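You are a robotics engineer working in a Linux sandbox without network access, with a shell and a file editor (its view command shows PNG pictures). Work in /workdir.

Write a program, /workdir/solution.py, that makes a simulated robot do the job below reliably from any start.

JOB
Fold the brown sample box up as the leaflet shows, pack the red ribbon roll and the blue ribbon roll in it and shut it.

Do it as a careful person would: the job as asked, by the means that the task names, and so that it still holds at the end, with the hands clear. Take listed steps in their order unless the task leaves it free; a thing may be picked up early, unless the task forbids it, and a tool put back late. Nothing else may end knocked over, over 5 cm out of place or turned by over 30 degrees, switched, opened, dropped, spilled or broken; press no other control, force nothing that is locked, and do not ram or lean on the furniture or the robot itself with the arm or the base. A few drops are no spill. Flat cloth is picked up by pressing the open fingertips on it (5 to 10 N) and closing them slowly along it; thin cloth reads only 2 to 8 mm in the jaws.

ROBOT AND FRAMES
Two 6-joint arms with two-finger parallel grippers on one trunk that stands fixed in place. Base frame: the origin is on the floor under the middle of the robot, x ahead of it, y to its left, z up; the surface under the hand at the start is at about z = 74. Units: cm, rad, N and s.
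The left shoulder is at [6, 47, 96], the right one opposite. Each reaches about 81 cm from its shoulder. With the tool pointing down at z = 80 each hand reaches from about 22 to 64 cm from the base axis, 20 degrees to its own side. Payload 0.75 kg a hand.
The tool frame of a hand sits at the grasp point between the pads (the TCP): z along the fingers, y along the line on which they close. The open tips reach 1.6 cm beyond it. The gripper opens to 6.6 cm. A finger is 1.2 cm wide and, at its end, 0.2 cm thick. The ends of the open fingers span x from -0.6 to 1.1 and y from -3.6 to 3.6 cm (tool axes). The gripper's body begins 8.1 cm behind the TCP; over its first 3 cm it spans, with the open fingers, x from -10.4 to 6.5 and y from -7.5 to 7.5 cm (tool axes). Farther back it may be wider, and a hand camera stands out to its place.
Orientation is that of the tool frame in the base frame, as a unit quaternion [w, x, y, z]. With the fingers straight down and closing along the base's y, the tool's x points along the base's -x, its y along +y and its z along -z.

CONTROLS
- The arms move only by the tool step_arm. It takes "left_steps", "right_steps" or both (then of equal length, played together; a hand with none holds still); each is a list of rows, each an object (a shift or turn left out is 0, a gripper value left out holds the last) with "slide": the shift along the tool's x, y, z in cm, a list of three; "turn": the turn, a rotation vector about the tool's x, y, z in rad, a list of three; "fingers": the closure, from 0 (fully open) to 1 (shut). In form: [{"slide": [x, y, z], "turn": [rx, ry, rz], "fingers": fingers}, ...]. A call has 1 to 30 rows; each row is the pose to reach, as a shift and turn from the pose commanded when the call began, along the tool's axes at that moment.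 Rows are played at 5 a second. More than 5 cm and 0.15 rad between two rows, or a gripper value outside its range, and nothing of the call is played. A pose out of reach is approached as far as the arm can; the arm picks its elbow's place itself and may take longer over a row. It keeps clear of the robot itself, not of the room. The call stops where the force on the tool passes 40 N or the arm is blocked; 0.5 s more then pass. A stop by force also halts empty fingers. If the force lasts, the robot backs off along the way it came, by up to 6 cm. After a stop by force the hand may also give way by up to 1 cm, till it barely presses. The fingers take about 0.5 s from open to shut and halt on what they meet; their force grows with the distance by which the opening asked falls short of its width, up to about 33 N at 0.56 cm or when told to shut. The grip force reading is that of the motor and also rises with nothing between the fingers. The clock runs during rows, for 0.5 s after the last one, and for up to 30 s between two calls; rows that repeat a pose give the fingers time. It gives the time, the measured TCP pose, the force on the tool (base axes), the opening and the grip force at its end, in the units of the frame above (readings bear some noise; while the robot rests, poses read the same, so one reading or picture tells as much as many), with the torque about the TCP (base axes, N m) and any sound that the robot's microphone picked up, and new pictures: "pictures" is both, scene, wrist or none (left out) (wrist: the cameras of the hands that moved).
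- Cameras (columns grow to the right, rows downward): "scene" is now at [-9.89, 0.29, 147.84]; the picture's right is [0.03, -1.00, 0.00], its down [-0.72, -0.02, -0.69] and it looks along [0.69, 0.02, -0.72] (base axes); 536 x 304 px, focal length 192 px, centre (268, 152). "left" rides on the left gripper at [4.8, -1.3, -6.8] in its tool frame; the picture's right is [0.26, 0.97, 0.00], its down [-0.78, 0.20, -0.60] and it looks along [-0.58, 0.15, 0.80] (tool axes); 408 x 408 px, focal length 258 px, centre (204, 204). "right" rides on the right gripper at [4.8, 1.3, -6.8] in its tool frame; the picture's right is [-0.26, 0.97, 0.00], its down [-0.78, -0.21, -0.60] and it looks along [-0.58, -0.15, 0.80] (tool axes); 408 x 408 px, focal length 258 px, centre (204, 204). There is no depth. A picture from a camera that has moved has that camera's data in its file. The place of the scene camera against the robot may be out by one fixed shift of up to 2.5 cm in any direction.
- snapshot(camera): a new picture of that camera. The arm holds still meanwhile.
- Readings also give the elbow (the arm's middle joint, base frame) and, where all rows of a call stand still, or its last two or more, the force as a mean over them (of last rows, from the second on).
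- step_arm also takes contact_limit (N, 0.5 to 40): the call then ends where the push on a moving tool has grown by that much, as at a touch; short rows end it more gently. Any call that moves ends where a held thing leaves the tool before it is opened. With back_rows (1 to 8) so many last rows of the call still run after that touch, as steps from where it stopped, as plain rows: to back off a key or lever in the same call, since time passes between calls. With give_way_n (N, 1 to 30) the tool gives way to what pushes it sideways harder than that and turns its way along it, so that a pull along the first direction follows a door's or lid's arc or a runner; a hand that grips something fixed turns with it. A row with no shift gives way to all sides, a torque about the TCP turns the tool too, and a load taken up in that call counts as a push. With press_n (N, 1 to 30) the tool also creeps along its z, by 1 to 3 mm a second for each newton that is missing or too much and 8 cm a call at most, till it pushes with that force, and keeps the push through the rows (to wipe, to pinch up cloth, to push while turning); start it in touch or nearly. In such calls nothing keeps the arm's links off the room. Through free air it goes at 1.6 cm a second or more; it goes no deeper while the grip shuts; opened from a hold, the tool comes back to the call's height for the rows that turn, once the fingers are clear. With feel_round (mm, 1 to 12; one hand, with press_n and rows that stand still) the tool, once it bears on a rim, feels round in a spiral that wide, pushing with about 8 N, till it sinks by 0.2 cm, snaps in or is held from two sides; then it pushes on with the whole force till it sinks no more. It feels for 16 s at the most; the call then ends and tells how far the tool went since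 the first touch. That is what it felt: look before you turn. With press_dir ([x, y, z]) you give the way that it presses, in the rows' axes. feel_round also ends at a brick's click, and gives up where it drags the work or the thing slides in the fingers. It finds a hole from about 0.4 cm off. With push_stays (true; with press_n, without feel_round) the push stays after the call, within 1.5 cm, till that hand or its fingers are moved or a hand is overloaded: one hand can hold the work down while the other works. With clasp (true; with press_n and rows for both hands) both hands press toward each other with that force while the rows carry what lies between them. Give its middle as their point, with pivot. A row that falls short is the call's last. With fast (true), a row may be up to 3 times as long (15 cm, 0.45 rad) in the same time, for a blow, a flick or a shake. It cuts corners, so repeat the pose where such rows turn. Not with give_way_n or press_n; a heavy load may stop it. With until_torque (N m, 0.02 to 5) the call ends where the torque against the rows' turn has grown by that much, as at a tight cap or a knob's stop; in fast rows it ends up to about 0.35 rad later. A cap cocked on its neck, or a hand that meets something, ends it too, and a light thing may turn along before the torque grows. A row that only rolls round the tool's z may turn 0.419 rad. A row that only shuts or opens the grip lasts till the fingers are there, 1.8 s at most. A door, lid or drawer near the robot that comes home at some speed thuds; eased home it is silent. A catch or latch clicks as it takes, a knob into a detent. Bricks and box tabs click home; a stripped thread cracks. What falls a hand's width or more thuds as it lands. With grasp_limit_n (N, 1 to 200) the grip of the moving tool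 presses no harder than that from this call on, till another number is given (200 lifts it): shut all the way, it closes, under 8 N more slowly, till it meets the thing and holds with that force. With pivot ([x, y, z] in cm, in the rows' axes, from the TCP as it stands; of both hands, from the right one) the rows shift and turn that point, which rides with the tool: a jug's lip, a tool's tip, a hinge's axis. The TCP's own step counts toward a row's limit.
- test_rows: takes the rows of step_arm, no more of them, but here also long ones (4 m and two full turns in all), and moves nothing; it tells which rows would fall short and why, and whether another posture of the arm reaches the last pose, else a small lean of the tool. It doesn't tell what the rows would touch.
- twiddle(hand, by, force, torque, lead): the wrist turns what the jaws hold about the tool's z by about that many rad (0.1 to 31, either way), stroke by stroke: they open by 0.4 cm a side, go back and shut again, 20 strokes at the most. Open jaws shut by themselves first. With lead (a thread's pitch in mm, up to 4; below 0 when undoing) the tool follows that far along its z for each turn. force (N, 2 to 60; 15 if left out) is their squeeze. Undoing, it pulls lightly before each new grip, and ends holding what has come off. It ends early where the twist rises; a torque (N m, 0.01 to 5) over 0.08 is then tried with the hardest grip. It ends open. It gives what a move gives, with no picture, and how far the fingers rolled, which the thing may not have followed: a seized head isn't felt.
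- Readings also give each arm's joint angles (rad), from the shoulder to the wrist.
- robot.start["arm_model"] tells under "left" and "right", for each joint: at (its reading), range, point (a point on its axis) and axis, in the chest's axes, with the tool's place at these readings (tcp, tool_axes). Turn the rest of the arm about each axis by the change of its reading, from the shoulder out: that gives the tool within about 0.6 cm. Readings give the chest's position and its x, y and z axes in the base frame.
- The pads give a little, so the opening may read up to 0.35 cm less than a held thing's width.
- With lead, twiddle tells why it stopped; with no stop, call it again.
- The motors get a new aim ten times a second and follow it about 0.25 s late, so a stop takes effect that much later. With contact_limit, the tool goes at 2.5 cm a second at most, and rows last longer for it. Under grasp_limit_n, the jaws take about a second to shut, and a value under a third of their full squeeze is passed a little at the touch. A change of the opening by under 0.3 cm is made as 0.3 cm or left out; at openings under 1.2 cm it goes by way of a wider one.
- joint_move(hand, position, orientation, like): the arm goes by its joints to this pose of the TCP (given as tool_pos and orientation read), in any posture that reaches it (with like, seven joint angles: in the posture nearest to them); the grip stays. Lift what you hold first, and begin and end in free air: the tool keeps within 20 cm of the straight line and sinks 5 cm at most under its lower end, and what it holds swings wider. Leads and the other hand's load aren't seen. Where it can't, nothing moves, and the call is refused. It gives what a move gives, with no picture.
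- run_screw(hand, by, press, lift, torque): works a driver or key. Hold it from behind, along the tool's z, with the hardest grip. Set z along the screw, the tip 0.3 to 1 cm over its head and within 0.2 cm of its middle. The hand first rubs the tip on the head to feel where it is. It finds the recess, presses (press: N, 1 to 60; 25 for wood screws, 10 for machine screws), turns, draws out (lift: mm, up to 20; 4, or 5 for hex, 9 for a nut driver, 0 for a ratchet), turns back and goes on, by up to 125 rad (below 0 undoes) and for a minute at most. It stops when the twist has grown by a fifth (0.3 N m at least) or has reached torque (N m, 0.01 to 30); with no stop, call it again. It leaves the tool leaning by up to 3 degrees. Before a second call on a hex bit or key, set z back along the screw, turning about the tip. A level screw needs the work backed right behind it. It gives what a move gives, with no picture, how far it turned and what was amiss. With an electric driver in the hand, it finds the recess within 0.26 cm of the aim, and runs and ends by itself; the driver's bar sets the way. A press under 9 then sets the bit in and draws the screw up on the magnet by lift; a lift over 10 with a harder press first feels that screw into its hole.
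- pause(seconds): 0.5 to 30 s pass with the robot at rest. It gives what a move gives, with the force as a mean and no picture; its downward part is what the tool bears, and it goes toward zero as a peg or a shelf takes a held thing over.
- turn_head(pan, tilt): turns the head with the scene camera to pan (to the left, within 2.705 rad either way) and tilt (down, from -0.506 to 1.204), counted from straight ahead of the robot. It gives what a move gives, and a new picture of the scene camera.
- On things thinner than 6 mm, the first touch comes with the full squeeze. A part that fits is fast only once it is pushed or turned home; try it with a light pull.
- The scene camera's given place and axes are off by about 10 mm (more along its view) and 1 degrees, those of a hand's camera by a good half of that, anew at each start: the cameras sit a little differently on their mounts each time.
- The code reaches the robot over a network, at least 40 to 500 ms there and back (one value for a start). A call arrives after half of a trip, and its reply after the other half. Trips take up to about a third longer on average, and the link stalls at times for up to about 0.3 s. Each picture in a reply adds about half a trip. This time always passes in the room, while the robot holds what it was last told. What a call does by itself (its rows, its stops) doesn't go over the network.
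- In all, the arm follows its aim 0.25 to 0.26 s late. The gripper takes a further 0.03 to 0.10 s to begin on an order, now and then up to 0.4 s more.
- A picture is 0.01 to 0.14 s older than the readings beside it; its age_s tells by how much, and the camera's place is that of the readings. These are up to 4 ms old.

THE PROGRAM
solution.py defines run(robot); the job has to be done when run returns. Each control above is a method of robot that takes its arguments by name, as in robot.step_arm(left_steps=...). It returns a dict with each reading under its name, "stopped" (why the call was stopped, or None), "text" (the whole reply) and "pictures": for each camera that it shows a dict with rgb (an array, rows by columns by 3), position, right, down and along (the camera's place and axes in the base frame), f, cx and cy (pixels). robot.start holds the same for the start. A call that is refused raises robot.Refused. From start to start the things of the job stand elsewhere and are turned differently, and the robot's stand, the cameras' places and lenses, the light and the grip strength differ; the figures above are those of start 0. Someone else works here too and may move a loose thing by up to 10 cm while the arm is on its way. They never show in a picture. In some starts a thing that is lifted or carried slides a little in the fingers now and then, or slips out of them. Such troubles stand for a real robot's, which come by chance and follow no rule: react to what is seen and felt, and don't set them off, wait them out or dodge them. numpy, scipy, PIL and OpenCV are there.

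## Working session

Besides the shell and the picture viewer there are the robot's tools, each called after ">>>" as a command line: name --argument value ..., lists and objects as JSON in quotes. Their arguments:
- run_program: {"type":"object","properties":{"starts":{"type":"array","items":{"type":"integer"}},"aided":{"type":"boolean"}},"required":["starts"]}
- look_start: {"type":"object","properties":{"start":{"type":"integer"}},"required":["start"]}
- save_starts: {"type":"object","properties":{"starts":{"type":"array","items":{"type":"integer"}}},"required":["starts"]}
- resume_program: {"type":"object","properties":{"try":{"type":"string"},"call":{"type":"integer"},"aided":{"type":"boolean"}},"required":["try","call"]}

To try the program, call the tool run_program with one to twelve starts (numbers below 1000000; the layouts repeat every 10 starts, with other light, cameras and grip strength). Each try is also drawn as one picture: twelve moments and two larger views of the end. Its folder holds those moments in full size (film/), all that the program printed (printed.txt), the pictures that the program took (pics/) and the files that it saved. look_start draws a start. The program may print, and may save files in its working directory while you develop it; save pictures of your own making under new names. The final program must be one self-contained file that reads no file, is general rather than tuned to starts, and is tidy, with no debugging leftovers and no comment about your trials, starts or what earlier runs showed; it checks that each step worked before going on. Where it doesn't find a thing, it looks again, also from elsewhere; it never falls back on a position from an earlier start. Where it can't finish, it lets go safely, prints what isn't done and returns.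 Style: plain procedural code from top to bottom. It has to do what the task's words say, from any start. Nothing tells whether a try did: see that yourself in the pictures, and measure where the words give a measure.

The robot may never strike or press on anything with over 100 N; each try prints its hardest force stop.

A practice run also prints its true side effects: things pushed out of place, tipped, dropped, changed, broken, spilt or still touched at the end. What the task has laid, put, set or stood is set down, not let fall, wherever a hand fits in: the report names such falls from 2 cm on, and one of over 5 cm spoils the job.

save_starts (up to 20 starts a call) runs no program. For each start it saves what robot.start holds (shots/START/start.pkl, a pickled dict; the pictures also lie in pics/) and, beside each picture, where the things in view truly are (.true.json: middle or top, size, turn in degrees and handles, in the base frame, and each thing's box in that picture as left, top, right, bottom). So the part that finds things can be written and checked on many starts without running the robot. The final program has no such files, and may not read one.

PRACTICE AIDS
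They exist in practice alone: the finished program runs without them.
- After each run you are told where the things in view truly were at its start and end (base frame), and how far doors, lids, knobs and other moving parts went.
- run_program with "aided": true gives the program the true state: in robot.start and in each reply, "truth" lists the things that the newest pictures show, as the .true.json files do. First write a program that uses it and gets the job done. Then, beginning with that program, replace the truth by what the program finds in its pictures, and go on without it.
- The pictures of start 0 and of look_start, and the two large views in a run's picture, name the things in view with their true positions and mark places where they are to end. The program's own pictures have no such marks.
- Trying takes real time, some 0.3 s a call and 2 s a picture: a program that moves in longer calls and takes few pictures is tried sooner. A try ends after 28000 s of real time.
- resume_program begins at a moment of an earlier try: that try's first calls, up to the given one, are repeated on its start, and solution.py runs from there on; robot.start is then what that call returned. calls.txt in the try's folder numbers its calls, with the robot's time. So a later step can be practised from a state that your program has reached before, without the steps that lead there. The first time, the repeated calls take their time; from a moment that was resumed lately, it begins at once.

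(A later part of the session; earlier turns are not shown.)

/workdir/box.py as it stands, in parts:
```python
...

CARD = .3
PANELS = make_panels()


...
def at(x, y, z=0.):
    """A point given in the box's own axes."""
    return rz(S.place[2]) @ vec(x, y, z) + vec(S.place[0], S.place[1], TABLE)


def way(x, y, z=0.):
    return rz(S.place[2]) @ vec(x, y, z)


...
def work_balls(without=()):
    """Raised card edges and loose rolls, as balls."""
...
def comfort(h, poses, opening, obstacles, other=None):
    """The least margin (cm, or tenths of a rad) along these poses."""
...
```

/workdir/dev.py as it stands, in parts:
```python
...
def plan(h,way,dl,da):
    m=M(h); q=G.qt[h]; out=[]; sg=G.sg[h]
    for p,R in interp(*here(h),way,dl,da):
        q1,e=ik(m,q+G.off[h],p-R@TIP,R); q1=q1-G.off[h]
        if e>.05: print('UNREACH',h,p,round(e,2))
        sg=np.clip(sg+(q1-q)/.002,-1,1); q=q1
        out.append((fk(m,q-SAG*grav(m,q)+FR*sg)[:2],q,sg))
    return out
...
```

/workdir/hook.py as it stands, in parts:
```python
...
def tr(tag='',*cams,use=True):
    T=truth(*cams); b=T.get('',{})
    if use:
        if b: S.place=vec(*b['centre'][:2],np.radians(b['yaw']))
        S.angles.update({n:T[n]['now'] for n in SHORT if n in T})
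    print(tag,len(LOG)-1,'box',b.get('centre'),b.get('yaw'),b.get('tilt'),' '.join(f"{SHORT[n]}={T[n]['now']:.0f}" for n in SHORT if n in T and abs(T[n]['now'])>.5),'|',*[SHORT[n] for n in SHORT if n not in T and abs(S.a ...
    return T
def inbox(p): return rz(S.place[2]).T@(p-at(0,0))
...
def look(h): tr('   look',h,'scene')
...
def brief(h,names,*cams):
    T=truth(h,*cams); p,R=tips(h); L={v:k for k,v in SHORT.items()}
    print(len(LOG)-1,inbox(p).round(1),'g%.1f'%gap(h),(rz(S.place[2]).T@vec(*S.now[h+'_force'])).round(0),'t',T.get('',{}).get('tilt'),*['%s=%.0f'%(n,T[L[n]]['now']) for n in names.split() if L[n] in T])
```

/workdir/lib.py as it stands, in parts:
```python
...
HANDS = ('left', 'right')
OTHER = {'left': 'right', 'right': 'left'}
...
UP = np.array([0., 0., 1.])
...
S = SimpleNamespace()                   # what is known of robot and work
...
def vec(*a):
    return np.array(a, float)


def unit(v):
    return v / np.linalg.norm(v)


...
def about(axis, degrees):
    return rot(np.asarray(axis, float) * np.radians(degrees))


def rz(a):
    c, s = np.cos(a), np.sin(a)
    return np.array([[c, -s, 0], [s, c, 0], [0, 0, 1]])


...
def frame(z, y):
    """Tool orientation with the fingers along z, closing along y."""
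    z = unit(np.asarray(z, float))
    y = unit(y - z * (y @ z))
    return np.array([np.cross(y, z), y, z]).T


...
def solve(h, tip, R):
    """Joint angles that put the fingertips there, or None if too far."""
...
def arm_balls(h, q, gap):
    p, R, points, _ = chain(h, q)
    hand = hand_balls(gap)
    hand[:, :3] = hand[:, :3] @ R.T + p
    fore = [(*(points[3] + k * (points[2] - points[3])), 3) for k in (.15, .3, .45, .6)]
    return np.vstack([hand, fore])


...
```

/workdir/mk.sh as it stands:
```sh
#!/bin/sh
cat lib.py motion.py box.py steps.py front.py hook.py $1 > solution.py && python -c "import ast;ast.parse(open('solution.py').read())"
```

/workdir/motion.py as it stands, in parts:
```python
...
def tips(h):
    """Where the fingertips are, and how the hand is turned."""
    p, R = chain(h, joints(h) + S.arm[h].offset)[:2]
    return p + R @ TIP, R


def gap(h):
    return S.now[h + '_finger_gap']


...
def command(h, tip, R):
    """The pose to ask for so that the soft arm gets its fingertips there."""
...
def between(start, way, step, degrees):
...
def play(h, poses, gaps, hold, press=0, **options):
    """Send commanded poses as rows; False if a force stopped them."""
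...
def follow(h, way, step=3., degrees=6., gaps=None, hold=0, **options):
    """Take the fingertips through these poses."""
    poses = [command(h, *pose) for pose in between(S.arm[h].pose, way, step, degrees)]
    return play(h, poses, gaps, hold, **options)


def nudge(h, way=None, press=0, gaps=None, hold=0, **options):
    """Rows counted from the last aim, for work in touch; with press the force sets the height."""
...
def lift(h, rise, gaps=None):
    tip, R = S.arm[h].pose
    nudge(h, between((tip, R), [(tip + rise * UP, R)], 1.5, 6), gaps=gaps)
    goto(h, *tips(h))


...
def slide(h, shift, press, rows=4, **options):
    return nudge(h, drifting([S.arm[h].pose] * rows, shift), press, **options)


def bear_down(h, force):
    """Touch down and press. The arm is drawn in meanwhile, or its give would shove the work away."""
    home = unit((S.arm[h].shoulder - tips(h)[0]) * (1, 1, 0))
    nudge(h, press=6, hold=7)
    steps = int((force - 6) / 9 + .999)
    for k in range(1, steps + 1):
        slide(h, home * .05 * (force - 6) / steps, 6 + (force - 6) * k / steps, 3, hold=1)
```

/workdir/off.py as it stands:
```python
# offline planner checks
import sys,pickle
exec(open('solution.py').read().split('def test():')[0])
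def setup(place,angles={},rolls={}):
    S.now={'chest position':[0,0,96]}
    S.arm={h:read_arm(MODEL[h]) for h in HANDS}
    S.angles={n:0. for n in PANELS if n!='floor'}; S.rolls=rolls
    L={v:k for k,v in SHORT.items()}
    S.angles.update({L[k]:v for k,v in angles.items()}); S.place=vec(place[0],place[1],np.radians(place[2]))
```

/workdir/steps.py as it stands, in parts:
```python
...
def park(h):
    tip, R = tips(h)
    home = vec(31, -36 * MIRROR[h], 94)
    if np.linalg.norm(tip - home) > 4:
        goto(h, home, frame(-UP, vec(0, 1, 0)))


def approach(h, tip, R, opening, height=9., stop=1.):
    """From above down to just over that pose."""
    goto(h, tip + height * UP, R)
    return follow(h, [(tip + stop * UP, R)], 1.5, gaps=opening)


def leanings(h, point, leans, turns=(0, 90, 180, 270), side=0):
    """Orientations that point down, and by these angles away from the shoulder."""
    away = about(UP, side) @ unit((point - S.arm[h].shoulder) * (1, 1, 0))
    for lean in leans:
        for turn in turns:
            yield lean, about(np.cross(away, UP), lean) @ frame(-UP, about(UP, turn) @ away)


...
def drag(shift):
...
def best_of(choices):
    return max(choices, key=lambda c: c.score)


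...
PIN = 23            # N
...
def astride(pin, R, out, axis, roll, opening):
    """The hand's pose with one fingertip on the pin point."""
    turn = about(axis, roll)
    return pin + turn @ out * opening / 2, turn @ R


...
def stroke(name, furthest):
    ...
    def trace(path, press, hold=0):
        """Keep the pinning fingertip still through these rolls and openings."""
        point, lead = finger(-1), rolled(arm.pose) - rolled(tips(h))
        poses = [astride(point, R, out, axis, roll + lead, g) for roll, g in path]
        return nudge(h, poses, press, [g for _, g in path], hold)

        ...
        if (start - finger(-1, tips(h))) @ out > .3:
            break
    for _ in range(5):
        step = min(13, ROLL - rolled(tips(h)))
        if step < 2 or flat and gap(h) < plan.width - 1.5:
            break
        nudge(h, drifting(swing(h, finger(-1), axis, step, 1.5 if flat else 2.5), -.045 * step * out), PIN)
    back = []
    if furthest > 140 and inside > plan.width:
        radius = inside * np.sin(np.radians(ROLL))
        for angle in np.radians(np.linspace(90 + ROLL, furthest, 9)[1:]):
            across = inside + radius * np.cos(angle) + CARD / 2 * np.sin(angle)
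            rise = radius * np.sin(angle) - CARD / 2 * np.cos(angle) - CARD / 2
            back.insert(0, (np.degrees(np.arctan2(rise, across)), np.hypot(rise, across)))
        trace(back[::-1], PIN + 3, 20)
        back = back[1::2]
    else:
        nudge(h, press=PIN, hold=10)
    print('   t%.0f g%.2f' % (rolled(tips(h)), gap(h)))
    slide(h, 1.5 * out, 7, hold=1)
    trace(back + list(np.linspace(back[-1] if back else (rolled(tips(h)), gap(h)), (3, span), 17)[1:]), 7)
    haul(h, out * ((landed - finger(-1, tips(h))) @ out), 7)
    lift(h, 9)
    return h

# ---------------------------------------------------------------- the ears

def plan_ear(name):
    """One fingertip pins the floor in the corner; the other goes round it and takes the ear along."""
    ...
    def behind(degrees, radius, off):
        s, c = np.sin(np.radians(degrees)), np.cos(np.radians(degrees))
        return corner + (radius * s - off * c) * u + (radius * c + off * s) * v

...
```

```bash
cd /workdir
cat > front.py <<'E'


# ---------------------------------------------------------------- work with one hand holding the floor down

FINGERS = np.array([(x * (.62 + .1 * d) - .13, y * (.21 + .43 * d), -d)     # shut, from their tip
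                    for d in np.arange(0, 6.1, .5) for x in (-1, 1) for y in (-1, 1)])


def girth(R, normal, height):
    """How far the shut fingers stand out from their tip that way, up to a height above it."""
    points = FINGERS @ R.T
    return (points[points[:, 2] <= height] @ normal).max()


def plan_hold(h, end):
    """Shut fingers on the floor, leaning away from the end of the box that is worked on."""
    obstacles, choices = work_balls(), []
    for point in (at(x, -4 * end, CARD) for x in (-2.5, 2.5)):
        for side in (-40, 0, 40):
            for lean, R in leanings(h, point, (20, 32, 44), side=side):
                score = min(comfort(h, [(point, R)], 0, obstacles), 1.5)
                if score > 0:
                    balls = arm_balls(h, solve(h, point, R), 0)
                    into = ((balls[:, :3] - at(0, 0)) @ way(0, end) + balls[:, 3]).max()
                    choices.append(SimpleNamespace(score=score - max(into + 3, 0) / 12 - lean / 400, ease=score, h=h,
                                                   point=point, R=R, balls=balls, info=(lean, side, round(into, 1))))
    return best_of(choices + [SimpleNamespace(score=-9)])


def hold_down(hold):
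    approach(hold.h, hold.point, hold.R, 0)
    bear_down(hold.h, PIN)
    nudge(hold.h, press=PIN, hold=2, push_stays=True)


def let_up(h):
    home = unit((S.arm[h].shoulder - tips(h)[0]) * (1, 1, 0))
    slide(h, -.05 * (PIN - 6) * home, 6, 3, hold=1)
    lift(h, 9)


def plan_push(hold, end, path):
    """The other hand's best orientation for a way of its shut fingertips."""
    h, obstacles, choices = OTHER[hold.h], work_balls(), []
    for lean in (10, 25, 40):
        for tilt in (-30, -15, 0, 15, 30):
            for flip in (1, -1):
                R = about(way(end, 0), lean) @ about(way(0, 1), tilt) @ frame(-UP, way(0, flip))
                poses = [(tip, R) for tip in path(R)]
                score = min(comfort(h, poses[::2], 0, obstacles, hold.balls), 1.5) - (tilt / 80) ** 2 - lean / 200
                choices.append(SimpleNamespace(score=score, h=h, poses=poses, info=(lean, tilt, flip)))
    return best_of(choices)


def strive(h, tip, R, opening=0., tries=1, **options):
    """Move against a resistance: the aim is led on by as much as the soft arm stays behind."""
    arm = S.arm[h]
    for _ in range(tries):
        part = between(arm.pose, [(tip + arm.lead, R)], .6, 4)
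        gaps = np.linspace(arm.gap, opening, len(part) + 1)[1:]
        if not play(h, [command(h, *pose) for pose in part], gaps, 0, **options):
            return False
        short = tip - tips(h)[0]
        arm.lead = arm.lead + short
        arm.lead *= min(1, 4 / np.linalg.norm(arm.lead))
        if np.linalg.norm(short) < .4:
            break
    return True


def push_along(plan, back, names=''):
    """Come down at the first pose, go through the others, ease off to one of them and rise."""
    h = plan.h
    approach(h, *plan.poses[0], 0, stop=0)
    for pose in plan.poses[1:]:
        strive(h, *pose, tries=3 if pose is plan.poses[-1] else 1)
    brief(h, names, 'scene')
    follow(h, plan.poses[back:-1][::-1], .6)
    tip, R = plan.poses[back]
    follow(h, [(tip + 9 * UP, R)], 1.5)


def plan_ear(hold, side, end):
    name = SIDES[side] + (' back ear' if end > 0 else ' front ear')
    corner, inward, outward = at(7.6 * side, 7.85 * end, 1.3), way(-side, 0), way(0, end)
    leaning = 5 * max(np.cos(np.radians(S.angles[SIDES[side] + ' side'])), 0)

    def path(R):
        points = []
        for k, angle in enumerate(np.radians(np.linspace(S.angles[name], 152, 9))):
            normal = inward * np.cos(angle) - outward * np.sin(angle)
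            off = girth(R, normal, 3.6) + CARD / 2 + (k == 0) * (1.1 + leaning * abs(np.cos(angle)))
            points.append(corner + 3.7 * (outward * np.cos(angle) + inward * np.sin(angle)) - off * normal)
        return points

    return plan_push(hold, -end, path) if False else plan_push(hold, end, path)


def plan_side(hold, side, end):
    def path(R):
        off = girth(R, way(-side, 0), 2) + CARD / 2
        return [at(side * (7.6 + off + x), 4 * end, 3) for x in (3, 1.2, -.5)]

    return plan_push(hold, end, path)


# The leading fingertip's way (y, z), with the hand's lean and opening.
RAISE = [(-20.5, .8, -45, 0), (-17.3, 1, -45, 0), (-15, 2.6, -45, 0), (-13.4, 4, -45, 0), (-11.5, 5.2, -45, 3.5),
         (-9.2, 6.3, -45, 6.5)]
ROLL_OVER = [(-6.8, 7.6, -42, 6.5), (-5.2, 7, -36, 6.5), (-4.6, 5.6, -30, 5.6), (-4.7, 4.3, -23, 4.1),
             (-5.2, 3.3, -16, 3.2), (-6.2, 2.4, -7, 2), (-7.3, 2, 0, .9)]


def plan_front(hold):
    """One finger pushes the inner wall up, over and down; the other comes down outside the front wall."""
    h, path = OTHER[hold.h], RAISE + ROLL_OVER
    obstacles, choices = work_balls(['front wall', 'wall top', 'inner wall']), []
    inward, axis = way(0, 1), way(-1, 0)
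    for tilt in range(-30, 31, 10):
        for flip in (1, -1):
            R = about(inward, tilt) @ frame(-UP, flip * inward)
            poses = [astride(at(0, y, z), R, -inward, axis, lean, g) for y, z, lean, g in path]
            score = min(comfort(h, poses, 2, obstacles, hold.balls), 1.5) - (tilt / 60) ** 2
            choices.append(SimpleNamespace(score=score, h=h, poses=poses, gaps=[p[3] for p in path], info=(tilt, flip)))
    return best_of(choices)


def plan_end(end):
    choices = []
    for h in HANDS:
        hold = plan_hold(h, end)
        if hold.score > -9:
            parts = [plan_ear(hold, side, end) for side in SIDES] + ([plan_front(hold)] if end < 0 else [])
            choices.append(SimpleNamespace(score=min(hold.ease, *(p.score for p in parts)), hold=hold, parts=parts))
    return best_of(choices + [SimpleNamespace(score=-9)])


def fold_front(work):
    h = work.h
    approach(h, *work.poses[0], 0, stop=0)
    for k in range(1, len(work.poses)):
        strive(h, *work.poses[k], work.gaps[k], 3, grasp_limit_n=200)
        if k > 4: brief(h, 'FW WT IW LS RS LFE RFE', 'scene'); print('    ', S.arm[h].lead @ rz(S.place[2]))
    nudge(h, gaps=0, hold=4)
    brief(h, 'FW WT IW LS RS LFE RFE', 'scene')
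    nudge(h, gaps=3, hold=2)
    brief(h, 'FW WT IW LS RS LFE RFE', 'scene')
    lift(h, 9)
E
python - <<'E'
s=open('front.py').read()
s=s.replace("    return plan_push(hold, -end, path) if False else plan_push(hold, end, path)","    return plan_push(hold, end, path)").replace("R = about(way(end, 0), lean) @","R = about(way(-end, 0), lean) @")
open('front.py','w').write(s)
s=open('steps.py').read()
s=s[:s.index('\n\n# ---------------------------------------------------------------- the ears')]
s=s.replace("if furthest > 140 and inside > plan.width:","if furthest > 140 and inside > plan.width - .9:").replace("""        trace(back[::-1], PIN + 3, 20)
""","""        trace(back[::-1], PIN + 4, 10)
        brief(h, 'LS RS LFE LBE RFE RBE LW RW FL', 'scene')
""")
open('steps.py','w').write(s)
s=open('box.py').read()
s=s.replace("CARD = .3\n","CARD = .3\nSIDES = {1: 'right', -1: 'left'}\n")
open('box.py','w').write(s)
E
cat > x5.py <<'E'
def test():
    S.angles.update({'left side':75,'right side':78})
    S.rolls={1:vec(35.3,30),2:vec(47.2,32.2)}
    tr('start')
    for name in ('left side','right side'):
        for k in range(2):
            look(stroke(name,156))
            if S.angles[name]>86: break
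    for k in range(3):
        look(stroke('inner wall',135))
        if S.angles['inner wall']>24: break
E
./mk.sh x5.py
cat > o1.py <<'E'
from off import *
import time
for place in [(39.5,-6,-173),(36,0,180),(42,0,180),(42,0,160),(36,-13,178),(34,-10,170),(32.7,-18.6,151),(40,-12,160),(42,0,-160)]:
    setup(place,dict(LS=85,RS=85,IW=27))
    for end in (1,-1):
        t=time.time();p=plan_end(end)
        print(place,end,'%.2f'%p.score,*( (p.hold.h,p.hold.info,'%.1f'%p.hold.ease,[(round(float(q.score),1),q.info) for q in p.parts]) if p.score>-9 else ()),'%.2fs'%(time.time()-t))
E
python o1.py
```

```text
(39.5, -6, -173) 1 1.45 left (32, -40, np.float64(-3.0)) 1.5 [(1.4, (10, 0, 1)), (1.4, (10, 0, -1))] 0.22s
(39.5, -6, -173) -1 1.45 right (32, 40, np.float64(-3.1)) 1.5 [(1.4, (10, 0, 1)), (1.4, (10, 0, 1)), (1.5, (0, -1))] 0.25s
(36, 0, 180) 1 1.45 left (32, -40, np.float64(-3.0)) 1.5 [(1.4, (10, 0, 1)), (1.4, (10, 0, 1))] 0.20s
(36, 0, 180) -1 1.45 right (32, 40, np.float64(-3.0)) 1.5 [(1.4, (10, 0, 1)), (1.4, (10, 0, 1)), (1.5, (0, -1))] 0.26s
(42, 0, 180) 1 1.45 left (32, -40, np.float64(-3.1)) 1.5 [(1.4, (10, 0, 1)), (1.4, (10, 0, 1))] 0.21s
(42, 0, 180) -1 1.45 right (32, 40, np.float64(-3.1)) 1.5 [(1.4, (10, 0, 1)), (1.4, (10, 0, 1)), (1.5, (0, -1))] 0.26s
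(42, 0, 160) 1 1.45 left (32, -40, np.float64(-3.1)) 1.5 [(1.4, (10, 0, 1)), (1.4, (10, 0, 1))] 0.21s
(42, 0, 160) -1 1.33 right (32, 40, np.float64(-2.8)) 1.5 [(1.4, (10, 0, -1)), (1.3, (10, 15, 1)), (1.5, (0, -1))] 0.25s
(36, -13, 178) 1 1.45 left (32, 0, np.float64(-3.1)) 1.5 [(1.4, (10, 0, 1)), (1.4, (10, 0, 1))] 0.21s
(36, -13, 178) -1 1.06 right (32, 40, np.float64(-3.1)) 1.5 [(1.4, (10, 0, 1)), (1.3, (25, 15, 1)), (1.1, (10, -1))] 0.22s
(34, -10, 170) 1 1.41 left (32, -40, np.float64(-3.1)) 1.5 [(1.4, (10, -15, 1)), (1.4, (10, 0, 1))] 0.19s
(34, -10, 170) -1 1.41 right (32, 40, np.float64(-3.1)) 1.5 [(1.4, (10, 0, 1)), (1.4, (10, 15, 1)), (1.5, (0, -1))] 0.21s
(32.7, -18.6, 151) 1 -0.26 left (32, -40, np.float64(-2.9)) 0.8 [(-0.3, (40, 0, 1)), (1.4, (10, -15, 1))] 0.15s
(32.7, -18.6, 151) -1 -9.00 0.12s
(40, -12, 160) 1 1.45 left (32, -40, np.float64(-3.0)) 1.5 [(1.4, (10, 0, 1)), (1.4, (10, 0, 1))] 0.18s
(40, -12, 160) -1 -0.53 right (32, 40, np.float64(-3.1)) 1.5 [(1.4, (10, 15, 1)), (-0.5, (40, 30, -1)), (1.4, (20, -1))] 0.18s
(42, 0, -160) 1 1.33 left (32, -40, np.float64(-2.8)) 1.5 [(1.4, (10, 0, -1)), (1.3, (10, 15, 1))] 0.18s
(42, 0, -160) -1 1.45 right (32, 40, np.float64(-3.1)) 1.5 [(1.4, (10, 0, 1)), (1.4, (10, 0, 1)), (1.5, (-10, -1))] 0.22s
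```

>>> resume_program --try "032_start1" --call 188 --aided true

```text
start 1: the program ran to its end; ended at 551 s after 124 calls; force stops 3, the hardest at 40 N; side effects: none; picture: runs/038_start1/film.png
truly, at the start (base frame, cm): brown sample box middle [45.9, 3.9, 74.1], turned -178.0 degrees; ribbon roll middle [35.3, 30.0, 74.9], turned -91.0 degrees; brown sample box inside top [45.9, 3.8, 74.3], turned -178.0 degrees; ribbon roll middle [47.2, 32.2, 74.9], turned -73.0 degrees; brown sample box right front ear middle [35.4, 14.3, 74.1], turned to -0.0 degrees (shut 90.0, open 0.0); brown sample box inner wall middle [45.3, 20.1, 74.1], turned to 0.0 degrees (shut 90.0, open 0.0); brown sample box wall top middle [45.4, 17.3, 74.1], turned to -0.0 degrees (shut 90.0, open 0.0); brown sample box front wall middle [45.5, 14.6, 74.1], turned to -0.0 degrees (shut 90.0, open 0.0); brown sample box lid flap middle [47.2, -26.4, 74.1], turned to 0.0 degrees (shut 90.0, open 0.0); brown sample box right side middle [35.8, 3.5, 74.1], turned to -0.0 degrees (shut 90.0, open 0.0); brown sample box left front ear middle [55.6, 15.1, 74.1], turned to -0.0 degrees (shut 90.0, open 0.0); loom cam middle [45.8, -99.5, 74.6], turned 25.0 degrees
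truly, at the end (base frame, cm): brown sample box middle [34.2, -13.1, 74.2], turned -156.0 degrees; ribbon roll middle [35.3, 30.0, 74.9], turned -91.0 degrees; brown sample box inside top [34.2, -13.3, 74.3], turned -156.0 degrees; ribbon roll middle [47.2, 32.2, 74.9], turned -73.0 degrees; brown sample box inner wall middle [27.7, 1.3, 75.4], turned to 31.7 degrees (shut 90.0, open 0.0); brown sample box wall top middle [28.6, -0.9, 74.2], turned to -0.5 degrees (shut 90.0, open 0.0); brown sample box front wall middle [29.8, -3.4, 74.2], turned to -0.1 degrees (shut 90.0, open 0.0); brown sample box left front ear middle [37.0, 0.0, 76.6], turned to 0.5 degrees (shut 90.0, open 0.0); brown sample box right side middle [27.1, -16.3, 76.6], turned to 88.6 degrees (shut 90.0, open 0.0); brown sample box left side middle [41.5, -9.8, 76.6], turned to 81.0 degrees (shut 90.0, open 0.0); brown sample box back wall middle [38.5, -22.8, 74.1], turned to 0.0 degrees (shut 90.0, open 0.0); brown sample box right back ear middle [30.3, -26.2, 76.6], turned to -25.1 degrees (shut 90.0, open 0.0); brown sample box left back ear middle [45.8, -19.5, 76.6], turned to 0.7 degrees (shut 90.0, open 0.0); brown sample box lid middle [42.7, -32.0, 74.1], turned to 0.0 degrees (shut 90.0, open 0.0); brown sample box right lid wing middle [34.5, -36.0, 74.2], turned to 0.2 degrees (shut 90.0, open 0.0); brown sample box left lid wing middle [51.1, -28.6, 74.2], turned to 0.1 degrees (shut 90.0, open 0.0)
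truly, parts that move: brown sample box right front ear turns from 90 (shut) to 0 (open) degrees: -0 at the start, -53.2 to -0 on the way, -25.1 at the end; brown sample box inner wall turns from 90 (shut) to 0 (open) degrees: 0 at the start, -0.1 to 64 on the way, 31.7 at the end; brown sample box wall top turns from 90 (shut) to 0 (open) degrees: -0 at the start, -0.8 to 13.5 on the way, -0.5 at the end; brown sample box front wall turns from 90 (shut) to 0 (open) degrees: -0 at the start, -0.3 to 0.7 on the way, -0.1 at the end; brown sample box lid flap turns from 90 (shut) to 0 (open) degrees: 0 at the start, 0 to 0 on the way, 0 at the end; brown sample box right side turns from 90 (shut) to 0 (open) degrees: -0 at the start, -0 to 153.3 on the way, 88.6 at the end; brown sample box left front ear turns from 90 (shut) to 0 (open) degrees: -0 at the start, -7.4 to 0.6 on the way, 0.5 at the end; brown sample box right back ear turns from 90 (shut) to 0 (open) degrees: -1.2 at the start, -53.1 to -1.1 on the way, -25.1 at the end
start 1 box [41.3, -11.4, 74.1] -174.0 0 LS=75 RS=78 LFE=-1 RFE=-1 RBE=-1 |
stroke left side -0.3 right (10, 0, -1) a 4.5
STOP 15 step_arm stopped in row 5 (right hand): the force on the tool passed its limit at 40 N (the readings are from after the stop); the commanded pose is now the measured one
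STOP 17 step_arm stopped in row 10 (right hand): the force on the tool passed its limit at 40 N (the readings are from after the stop); the commanded pose is now the measured one
19 [-4.8 -0.7  1.4] g2.4 [-5. -3. -1.] t 0 LS=92 RS=77 LFE=0 RFE=-1 RBE=-1 LW=0 RW=0
   t30 g2.42
   look 29 box [35.8, -10.3, 74.1] -171.0 0 LS=80 RS=77 RFE=-1 LBE=1 RBE=-1 |
stroke left side -0.4 left (-20, -2, 1) a 4.9
STOP 45 step_arm stopped in row 6 (left hand): the force on the tool passed its limit at 40 N (the readings are from after the stop); the commanded pose is now the measured one
49 [-3.4  0.7  1. ] g2.4 [  5. -18.  33.] t 0 LS=94 RS=77 LFE=1 LBE=1 RFE=-1 RBE=-1 RW=0
   t28 g2.40
REACH 53 left hand out of reach, approached as far as the arm can
   look 57 box [32.5, -12.3, 74.2] -163.0 0 LS=81 RS=77 LFE=1 RFE=-1 LBE=1 RBE=-1 |
stroke right side -0.2 right (10, 0, 1) a 4.6
72 [ 2.9 -0.6  1.4] g2.6 [ 4. -3. 29.] t 0 LS=81 RS=153 LFE=1 LBE=1 RFE=-53 RBE=-53 LW=0 RW=0
   t27 g2.58
   look 78 box [34.0, -11.6, 74.1] -162.0 0 LS=81 RS=89 LFE=1 RFE=-25 LBE=1 RBE=-25 |
stroke inner wall 1.5 right (0, 0, 1) a 0.7
   t36 g5.12
   look 103 box [33.8, -12.4, 74.2] -159.0 0 LS=81 RS=89 RFE=-25 LBE=1 RBE=-25 WT=-1 IW=18 |
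stroke inner wall 1.5 right (0, 0, 1) a 0.7
   t36 g4.95
   look 124 box [34.2, -13.1, 74.2] -156.0 0 LS=81 RS=89 RFE=-25 LBE=1 RBE=-25 IW=32 |
```

```bash
cd /workdir && cat > lg.py <<'E'
import sys,glob
from off import *
def load(n): return pickle.load(open([d for d in sorted(glob.glob('runs/*')) if d.split('/')[-1].startswith('%03d'%n)][0]+'/log.pkl','rb'))
if __name__=='__main__':
    n,h,a,b=int(sys.argv[1]),{'l':'left','r':'right'}[sys.argv[2]],int(sys.argv[3]),int(sys.argv[4])
    L=load(n); setup((0,0,0))
    S.arm['left'].offset=np.radians([0.09,0.5,-1.1,-0.65,2.07,0.04]); S.arm['right'].offset=np.radians([1.,-0.64,0.74,-1.52,-1.13,0.02])
    for i,(name,k,_,r) in enumerate(L[:b+1]):
        for t in r.get('truth',[]):
            if t['name']=='brown sample box' and i<=a: S.place=vec(*t['centre'][:2],np.radians(t['yaw']))
        if i>=a and 't' in r and name!='snapshot':
            S.now=r; p,R=tips(h); B=rz(S.place[2]); g=gap(h)
            print(i,name[:5],len(k.get(h+'_steps',[])),'p%s'%round(k.get('press_n',0)),inbox(p+R[:,1]*g/2).round(1),inbox(p-R[:,1]*g/2).round(1),'z',np.degrees(np.arcsin((B.T@R[:,2])[:2])).round(0),'g%.1f'%g,'G%.0f'%r[h+'_grip_force'],'F',(B.T@vec(*r[h+'_force'])).round(0),'STOP' if r.get('stopped') else '')
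E
python lg.py 38 r 3 22; echo; python lg.py 38 l 32 50; echo; python lg.py 38 r 60 72
```

```text
3 joint 0 p0 [-3.1  0.2  9.3] [-9.7  0.2  9.4] z [ -1. -10.] g6.6 G0 F [10.  6.  0.] 
4 step_ 6 p0 [-3.   0.1  1.3] [-9.6  0.1  1.4] z [ -1. -10.] g6.6 G0 F [-1. -2.  3.] 
5 step_ 8 p6 [-3.   0.   0.8] [-9.6  0.   0.9] z [ -1. -11.] g6.6 G0 F [7. 4. 9.] 
6 step_ 4 p14 [-3.   0.   0.8] [-9.6  0.1  1. ] z [ -2. -11.] g6.6 G0 F [-3. -1. 17.] 
7 step_ 4 p23 [-3.   0.1  0.7] [-9.6  0.1  1. ] z [ -2. -11.] g6.6 G0 F [-1.  0. 23.] 
8 step_ 7 p23 [-3.1  0.2  0.8] [-7.9  0.2  1. ] z [ -3. -12.] g4.8 G10 F [ 1.  1. 21.] 
9 step_ 4 p23 [-3.2  0.2  0.7] [-7.8  0.3  1.1] z [ -4. -12.] g4.6 G11 F [-9. -4. 22.] 
10 step_ 4 p23 [-3.2  0.2  0.8] [-7.6  0.4  1.2] z [ -5. -13.] g4.4 G11 F [-14.  -5.  22.] 
11 step_ 4 p23 [-3.   0.3  0.8] [-7.3  0.4  1.2] z [ -6. -14.] g4.3 G11 F [-13.  -4.  24.] 
12 step_ 4 p23 [-2.9  0.4  0.8] [-7.   0.5  1.3] z [ -7. -14.] g4.1 G11 F [-17.  -6.  23.] 
13 step_ 4 p23 [-2.4  0.4  0.8] [-6.4  0.6  1.3] z [ -8. -14.] g4.0 G12 F [-18.  -4.  25.] 
14 step_ 6 p23 [-2.2  0.5  0.8] [-5.4  0.6  1.9] z [-20. -14.] g3.4 G11 F [-16.  -2.  25.] 
15 step_ 6 p23 [-1.8  0.3  0.9] [-5.2  0.6  2.4] z [-25. -14.] g3.8 G0 F [ 2.  0. -2.] STOP
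16 step_ 5 p23 [-3.1 -0.2  0.7] [-5.2  0.   2.2] z [-37. -15.] g2.6 G0 F [ 2.  5. 19.] 
17 step_ 18 p27 [-3.7 -0.7  0.8] [-5.8 -0.7  2. ] z [-29. -13.] g2.4 G0 F [-5. -3. -1.] STOP
20 step_ 5 p7 [-5.  -1.2  0.7] [-7.1 -1.2  2. ] z [-30. -13.] g2.4 G0 F [ 8.  4. 10.] 
21 step_ 20 p7 [-5.5 -1.4  0.8] [-11.9  -1.3   1.2] z [ -4. -11.] g6.4 G1 F [ 9.  2. 10.] 
22 step_ 5 p7 [-4.  -0.4  0.8] [-10.5  -0.2   1.3] z [ -5. -11.] g6.5 G0 F [-11.  -5.   8.] 

32 step_ 6 p0 [-9.1 -2.   1.5] [-2.5 -2.   1.4] z [-1. 20.] g6.6 G0 F [-1.  2.  2.] 
33 step_ 8 p6 [-9.1 -1.9  0.4] [-2.5 -1.9  0.3] z [-1. 20.] g6.6 G0 F [  6. -14.  10.] 
34 step_ 4 p14 [-9.2 -1.5  0.5] [-2.6 -1.6  0.4] z [-1. 22.] g6.6 G0 F [-3.  3. 14.] 
35 step_ 4 p23 [-9.3 -1.4  0.5] [-2.7 -1.4  0.3] z [-2. 23.] g6.6 G0 F [-1. -0. 21.] 
36 step_ 7 p23 [-7.8 -1.4  0.5] [-2.8 -1.3  0.3] z [-2. 24.] g5.0 G12 F [-4.  6. 17.] 
37 step_ 4 p23 [-7.9 -1.4  0.7] [-2.9 -1.3  0.4] z [-3. 24.] g5.0 G11 F [-7.  2. 22.] 
38 step_ 4 p23 [-7.8 -1.4  0.6] [-2.9 -1.3  0.3] z [-3. 25.] g5.0 G11 F [-8.  4. 23.] 
39 step_ 4 p23 [-7.8 -1.5  0.6] [-2.9 -1.3  0.3] z [-4. 25.] g5.0 G11 F [-9.  5. 24.] 
40 step_ 4 p23 [-7.8 -1.4  0.7] [-2.9 -1.2  0.4] z [-4. 25.] g4.9 G13 F [-11.   6.  24.] 
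41 step_ 4 p23 [-7.7 -1.6  0.6] [-2.8 -1.3  0.3] z [-5. 26.] g4.9 G12 F [-14.   9.  24.] 
42 step_ 4 p23 [-7.5 -1.6  0.7] [-2.6 -1.2  0.4] z [-5. 26.] g4.9 G12 F [-15.   9.  25.] 
43 step_ 4 p23 [-7.1 -1.6  0.7] [-2.3 -1.2  0.3] z [-5. 26.] g4.9 G12 F [-16.  10.  24.] 
44 step_ 6 p23 [-5.8 -1.5  1.6] [-2.2 -1.1  0.5] z [-18.  25.] g3.8 G11 F [-11.   4.  27.] 
45 step_ 6 p23 [-4.6 -1.3  2.5] [-1.3 -0.9  0.7] z [-29.  23.] g3.8 G2 F [-1.  3. -1.] STOP
46 step_ 3 p23 [-4.5 -0.8  2.4] [-2.  -0.4  0.6] z [-36.  24.] g3.1 G0 F [-1. -0.  6.] 
47 step_ 18 p27 [-4.4  0.7  1.6] [-2.3  0.8  0.5] z [-26.  24.] g2.4 G0 F [  5. -18.  33.] 
50 step_ 5 p7 [-4.4  0.7  1.6] [-2.2  0.8  0.5] z [-24.  24.] g2.5 G0 F [ 1.  0. 13.] 

60 step_ 6 p0 [9.6 0.1 1.2] [3.  0.  1.1] z [ 1. 10.] g6.6 G0 F [-0. -1.  2.] 
61 step_ 8 p6 [9.6 0.2 0.8] [3.1 0.2 0.7] z [ 1. 10.] g6.6 G0 F [2. 2. 8.] 
62 step_ 4 p14 [9.6 0.1 0.7] [3.1 0.1 0.7] z [ 0. 10.] g6.5 G0 F [-0.  0. 17.] 
63 step_ 4 p23 [9.6 0.1 0.6] [3.  0.1 0.6] z [-0.  9.] g6.5 G0 F [ 1.  1. 25.] 
64 step_ 7 p23 [7.9 0.  0.6] [3.1 0.  0.7] z [-0. 10.] g4.8 G11 F [10.  7. 27.] 
65 step_ 4 p23 [ 7.6 -0.   0.7] [ 2.9 -0.   0.7] z [ 0. 10.] g4.8 G11 F [13.  7. 26.] 
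66 step_ 4 p23 [ 7.2 -0.2  0.7] [ 2.5 -0.3  0.7] z [ 0. 10.] g4.7 G13 F [15.  7. 26.] 
67 step_ 6 p23 [ 5.8 -0.3  1.6] [ 2.1 -0.4  0.7] z [13. 10.] g3.7 G11 F [11.  4. 27.] 
68 step_ 6 p23 [ 4.9 -0.5  2.2] [ 2.  -0.6  0.8] z [26. 10.] g3.1 G5 F [11.  2. 25.] 
69 step_ 4 p23 [ 4.3 -0.6  2.7] [ 2.  -0.7  0.9] z [36. 10.] g3.0 G0 F [13.  2. 26.] 
70 step_ 18 p27 [ 4.1 -0.5  2. ] [ 1.8 -0.6  0.8] z [27. 10.] g2.6 G4 F [ 4. -3. 29.] 
```

```bash
cd /workdir
python - <<'E'
s=open('front.py').read()
a=s.index('def plan_side('); b=s.index("# The leading fingertip's way")
s=s[:a]+'''def plan_side(hold, side, end, furthest):
    crease, out = at(7.6 * side, 3.5 * end, CARD / 2), way(side, 0)

    def path(R):
        points = []
        first = S.angles[SIDES[side] + ' side'] - 12
        for k, angle in enumerate(np.radians(np.linspace(first, furthest, int((furthest - first) / 14) + 2))):
            normal = UP * np.cos(angle) - out * np.sin(angle)
            off = girth(R, normal, 1.5) + CARD / 2 + (k == 0)
            points.append(crease + 3.6 * (out * np.cos(angle) + UP * np.sin(angle)) - off * normal)
        return points

    return plan_push(hold, end, path)


'''+s[b:]
s=s.replace("for point in (at(x, -4 * end, CARD) for x in (-2.5, 2.5)):","for point in (at(x, -4.5 * end, CARD) for x in (-.5, .5)):")
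s=s.replace("+ ([plan_front(hold)] if end < 0 else [])","+ [plan_side(hold, side, end, 149 if end > 0 else 92) for side in SIDES] + ([plan_front(hold)] if end < 0 else [])")
open('front.py','w').write(s)
E
cat > x5.py <<'E'
ALL='LS RS LFE RFE LBE RBE FW'
def test():
    S.angles.update({'left side':81,'right side':89,'right front ear':-25,'right back ear':-25,'inner wall':32})
    S.rolls={1:vec(35.3,30),2:vec(47.2,32.2)}
    tr('start','right','scene')
    look(drag(vec(4,8,0)))
    p=plan_end(1); hold=p.hold; h=OTHER[hold.h]
    print('%.1f'%p.score,hold.h,hold.info)
    park(h); hold_down(hold); look(hold.h)
    q=plan_side(hold,-1,1,149); print(q.info); push_along(q,1,ALL); look(h)
    for side in SIDES:
        q=plan_ear(hold,side,1); print(q.info); push_along(q,4,ALL); look(h)
    park(h); let_up(hold.h)
    p=plan_end(-1); hold=p.hold; h=OTHER[hold.h]
    print('%.1f'%p.score,hold.h,hold.info)
    park(h); hold_down(hold); look(hold.h)
    for side in SIDES:
        q=plan_ear(hold,side,-1); print(q.info); push_along(q,4,ALL); look(h)
    for side in SIDES:
        q=plan_side(hold,side,-1,93); print(q.info); push_along(q,0,ALL); look(h)
    fold_front(plan_front(hold))
    let_up(hold.h); look(h)
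E
./mk.sh x5.py
cat > o1.py <<'E'
from off import *
import time
for place in [(34.2,-13.1,-156),(38,-5,-156),(40,-2,180)]:
    setup(place,dict(LS=81,RS=89,IW=32,RFE=-25,RBE=-25))
    for end in (1,-1):
        t=time.time();p=plan_end(end)
        print(place,end,'%.2f'%p.score,*( (p.hold.h,p.hold.info[:2],'%.1f'%p.hold.ease,[(round(float(q.score),1),q.info) for q in p.parts]) if p.score>-9 else ()),'%.2fs'%(time.time()-t))
E
python o1.py
```

```text
(34.2, -13.1, -156) 1 1.45 left (32, 0) 1.5 [(1.4, (10, 0, -1)), (1.4, (10, 0, -1)), (1.4, (10, 0, -1)), (1.4, (10, 0, -1))] 0.19s
(34.2, -13.1, -156) -1 -0.27 right (32, 40) 1.5 [(-0.3, (40, 0, 1)), (1.4, (10, 0, 1)), (1.2, (25, -30, 1)), (1.4, (25, 0, 1)), (0.4, (-20, -1))] 0.17s
(38, -5, -156) 1 1.34 left (32, -40) 1.5 [(1.4, (10, 0, -1)), (1.4, (10, 15, -1)), (1.4, (10, 0, 1)), (1.3, (25, 15, -1))] 0.17s
(38, -5, -156) -1 1.41 right (32, 40) 1.5 [(1.4, (10, -15, 1)), (1.4, (10, 0, 1)), (1.4, (10, 0, 1)), (1.4, (10, 0, 1)), (1.5, (-10, -1))] 0.19s
(40, -2, 180) 1 1.38 left (32, -40) 1.5 [(1.4, (10, 0, 1)), (1.4, (10, 0, 1)), (1.4, (10, 0, 1)), (1.4, (25, 0, 1))] 0.17s
(40, -2, 180) -1 1.41 right (32, 40) 1.5 [(1.4, (10, 0, 1)), (1.4, (10, 0, 1)), (1.4, (10, 0, 1)), (1.4, (10, 15, 1)), (1.5, (0, -1))] 0.19s
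```

>>> resume_program --try "038_start1" --call 312 --aided true

```text
start 1: the program ran to its end; ended at 796 s after 190 calls; force stops 3, the hardest at 40 N; side effects: none; picture: runs/039_start1/film.png
truly, at the start (base frame, cm): brown sample box middle [45.9, 3.9, 74.1], turned -178.0 degrees; ribbon roll middle [35.3, 30.0, 74.9], turned -91.0 degrees; brown sample box inside top [45.9, 3.8, 74.3], turned -178.0 degrees; ribbon roll middle [47.2, 32.2, 74.9], turned -73.0 degrees; brown sample box right front ear middle [35.4, 14.3, 74.1], turned to -0.0 degrees (shut 90.0, open 0.0); brown sample box inner wall middle [45.3, 20.1, 74.1], turned to 0.0 degrees (shut 90.0, open 0.0); brown sample box wall top middle [45.4, 17.3, 74.1], turned to -0.0 degrees (shut 90.0, open 0.0); brown sample box front wall middle [45.5, 14.6, 74.1], turned to -0.0 degrees (shut 90.0, open 0.0); brown sample box lid flap middle [47.2, -26.4, 74.1], turned to 0.0 degrees (shut 90.0, open 0.0); brown sample box right side middle [35.8, 3.5, 74.1], turned to -0.0 degrees (shut 90.0, open 0.0); brown sample box left front ear middle [55.6, 15.1, 74.1], turned to -0.0 degrees (shut 90.0, open 0.0); loom cam middle [45.8, -99.5, 74.6], turned 25.0 degrees
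truly, at the end (base frame, cm): brown sample box middle [40.9, -4.8, 74.1], turned -158.0 degrees; ribbon roll middle [35.3, 30.0, 74.9], turned -91.0 degrees; brown sample box inside top [41.0, -4.9, 74.3], turned -158.0 degrees; ribbon roll middle [47.2, 32.2, 74.9], turned -73.0 degrees; brown sample box left front ear middle [42.5, 5.0, 77.0], turned to 78.6 degrees (shut 90.0, open 0.0); brown sample box back wall middle [45.0, -14.6, 74.2], turned to 0.0 degrees (shut 90.0, open 0.0); brown sample box left side middle [48.3, -1.7, 76.6], turned to 81.8 degrees (shut 90.0, open 0.0); brown sample box right side middle [32.8, -8.2, 76.3], turned to 61.8 degrees (shut 90.0, open 0.0); brown sample box front wall middle [36.9, 5.0, 74.2], turned to 0.2 degrees (shut 90.0, open 0.0); brown sample box wall top middle [35.8, 7.6, 74.2], turned to -0.7 degrees (shut 90.0, open 0.0); brown sample box inner wall middle [34.9, 9.8, 75.5], turned to 33.8 degrees (shut 90.0, open 0.0); brown sample box right front ear middle [28.8, 1.8, 76.4], turned to 2.6 degrees (shut 90.0, open 0.0); brown sample box lid middle [48.9, -23.9, 74.2], turned to -0.0 degrees (shut 90.0, open 0.0); brown sample box right lid wing middle [40.6, -27.7, 74.2], turned to 0.2 degrees (shut 90.0, open 0.0); brown sample box lid flap middle [52.5, -32.8, 74.2], turned to 0.0 degrees (shut 90.0, open 0.0); box leaflet middle [75.4, 0.4, 87.3], turned -85.0 degrees
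truly, parts that move: brown sample box right front ear turns from 90 (shut) to 0 (open) degrees: -0 at the start, -53.2 to 13 on the way, 2.6 at the end; brown sample box inner wall turns from 90 (shut) to 0 (open) degrees: 0 at the start, -0.1 to 70.9 on the way, 33.8 at the end; brown sample box wall top turns from 90 (shut) to 0 (open) degrees: -0 at the start, -1.2 to 13.5 on the way, -0.7 at the end; brown sample box front wall turns from 90 (shut) to 0 (open) degrees: -0 at the start, -6 to 1.1 on the way, 0.2 at the end; brown sample box lid flap turns from 90 (shut) to 0 (open) degrees: 0 at the start, 0 to 0 on the way, 0 at the end; brown sample box right side turns from 90 (shut) to 0 (open) degrees: -0 at the start, -0 to 153.3 on the way, 61.8 at the end; brown sample box left front ear turns from 90 (shut) to 0 (open) degrees: -0 at the start, -21.3 to 147.8 on the way, 78.6 at the end; brown sample box right back ear turns from 90 (shut) to 0 (open) degrees: -1.2 at the start, -53.1 to 9.9 on the way, -1.3 at the end
0.0 [-17.  -1.  10.] t 0 LS=137 RS=88 LFE=-21 RFE=-25 LBE=-5 RBE=-25 FW=0
   look 38 box [37.0, -7.1, 74.1] -161.0 0 LS=82 RS=88 LFE=-9 RFE=-25 LBE=-1 RBE=-25 IW=32 |
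(10, 0, -1)
52 [4.7 5.2 1.3] g0.0 [-7. -4. -4.] t 0 LS=80 RS=98 RFE=-25 LBE=-1 RBE=0 FW=1
   look 56 box [39.9, -5.2, 74.1] -145.0 0 LS=80 RS=89 RFE=-25 LBE=-1 FW=1 IW=32 | LFE
(10, 15, -1)
68 [-5.   4.7  1.2] g0.0 [11.  3.  3.] t 0 LS=78 RS=89 RFE=-25 LBE=150 RBE=0 FW=1
   look 72 box [39.9, -5.3, 74.1] -145.0 0 LS=74 RS=89 RFE=-25 LBE=80 FW=1 IW=32 | LFE
1.2 right (20, 40, np.float64(-1.5))
   look 85 box [39.3, -4.6, 74.1] -144.0 0 LS=74 RS=89 LFE=-9 RFE=-25 LBE=80 IW=32 |
(10, -15, 1)
99 [ 4.4 -5.   1. ] g0.0 [ 1.  9. -4.] t 0 LS=74 RS=113 LFE=-9 RFE=1 RBE=-1 FW=0
   look 103 box [42.8, -5.1, 74.1] -157.0 0 LS=74 RS=89 LFE=-9 RFE=3 RBE=-1 IW=29 | LBE
(10, -15, 1)
115 [-3.9 -5.5  1.4] g0.0 [  6. -13.   2.] t 0 LS=77 RS=89 LFE=148 RFE=3 RBE=-1 FW=0
   look 119 box [42.8, -5.0, 74.1] -157.0 0 LS=72 RS=89 LFE=79 RFE=3 RBE=-1 WT=-1 IW=29 | LBE
(10, 0, 1)
127 [ 8.  -3.6  3.7] g0.0 [ 2. -9.  1.] t 0 LS=72 RS=98 RFE=3 RBE=-1 FW=0
   look 131 box [42.7, -5.0, 74.1] -157.0 0 LS=72 RS=89 RFE=3 RBE=-1 WT=-1 IW=29 | LFE LBE
(25, 0, 1)
138 [-8.8 -3.5  3.9] g0.0 [-7. 11. -4.] t 0 LS=92 RS=89 LFE=79 RFE=3 LBE=80 RBE=-1 FW=0
   look 142 box [42.7, -4.9, 74.1] -157.0 0 LS=82 RS=89 LFE=79 RFE=3 LBE=80 RBE=-1 WT=-1 | IW
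156 [ -0.2 -11.5   4. ] g6.5 [ 4. -6.  3.] t 0 FW=0 WT=-1 IW=29 LS=82 RS=62 LFE=79 RFE=3
     [0.15 0.08 0.15]
159 [ 0.1 -9.2  5.4] g6.5 [ 3. -6.  3.] t 0 FW=0 WT=-1 IW=33 LS=82 RS=62 LFE=79
     [0.04 0.08 0.2 ]
162 [-0.  -7.8  5.1] g6.5 [ 4. -8.  1.] t 0 FW=0 WT=-1 IW=33 LS=82 RS=62 LFE=79
     [0.04 0.08 0.18]
165 [ 0.  -7.   4.3] g5.6 [ 4. -8.  2.] t 0 FW=0 WT=-1 IW=33 LS=82 RS=62 LFE=79
     [0.02 0.08 0.1 ]
168 [-0.1 -6.6  3.5] g4.2 [ 4. -9.  2.] t 0 FW=0 WT=-1 IW=33 LS=82 RS=62 LFE=79
     [0.08 0.08 0.08]
171 [-0.  -6.8  2.9] g3.2 [ 4. -9.  1.] t 0 FW=0 WT=-1 IW=33 LS=82 RS=62 LFE=79
     [0.12 0.12 0.08]
174 [ 0.  -7.1  2.5] g2.0 [  3. -12.   2.] t 0 FW=0 WT=-1 IW=33 LS=82 RS=62 LFE=80
     [ 0.12  0.01 -0.13]
177 [ 0.4 -7.8  2. ] g0.9 [  5. -14.   3.] t 0 FW=0 WT=-1 IW=33 LS=84 RS=62 LFE=82 RFE=3
     [-0.24  0.02 -0.13]
180 [ 0.3 -7.8  2. ] g0.0 [  6. -14.   3.] t 0 FW=0 WT=-1 IW=33 LS=84 RS=62 LFE=88 RFE=3
183 [ 0.3 -7.7  2. ] g3.0 [ 1. -4.  2.] t 0 FW=0 WT=-1 IW=33 LS=82 RS=62 LFE=79 RFE=3
   look 190 box [40.9, -4.8, 74.1] -158.0 0 LS=82 RS=62 LFE=79 RFE=3 WT=-1 IW=34 | LBE RBE
```

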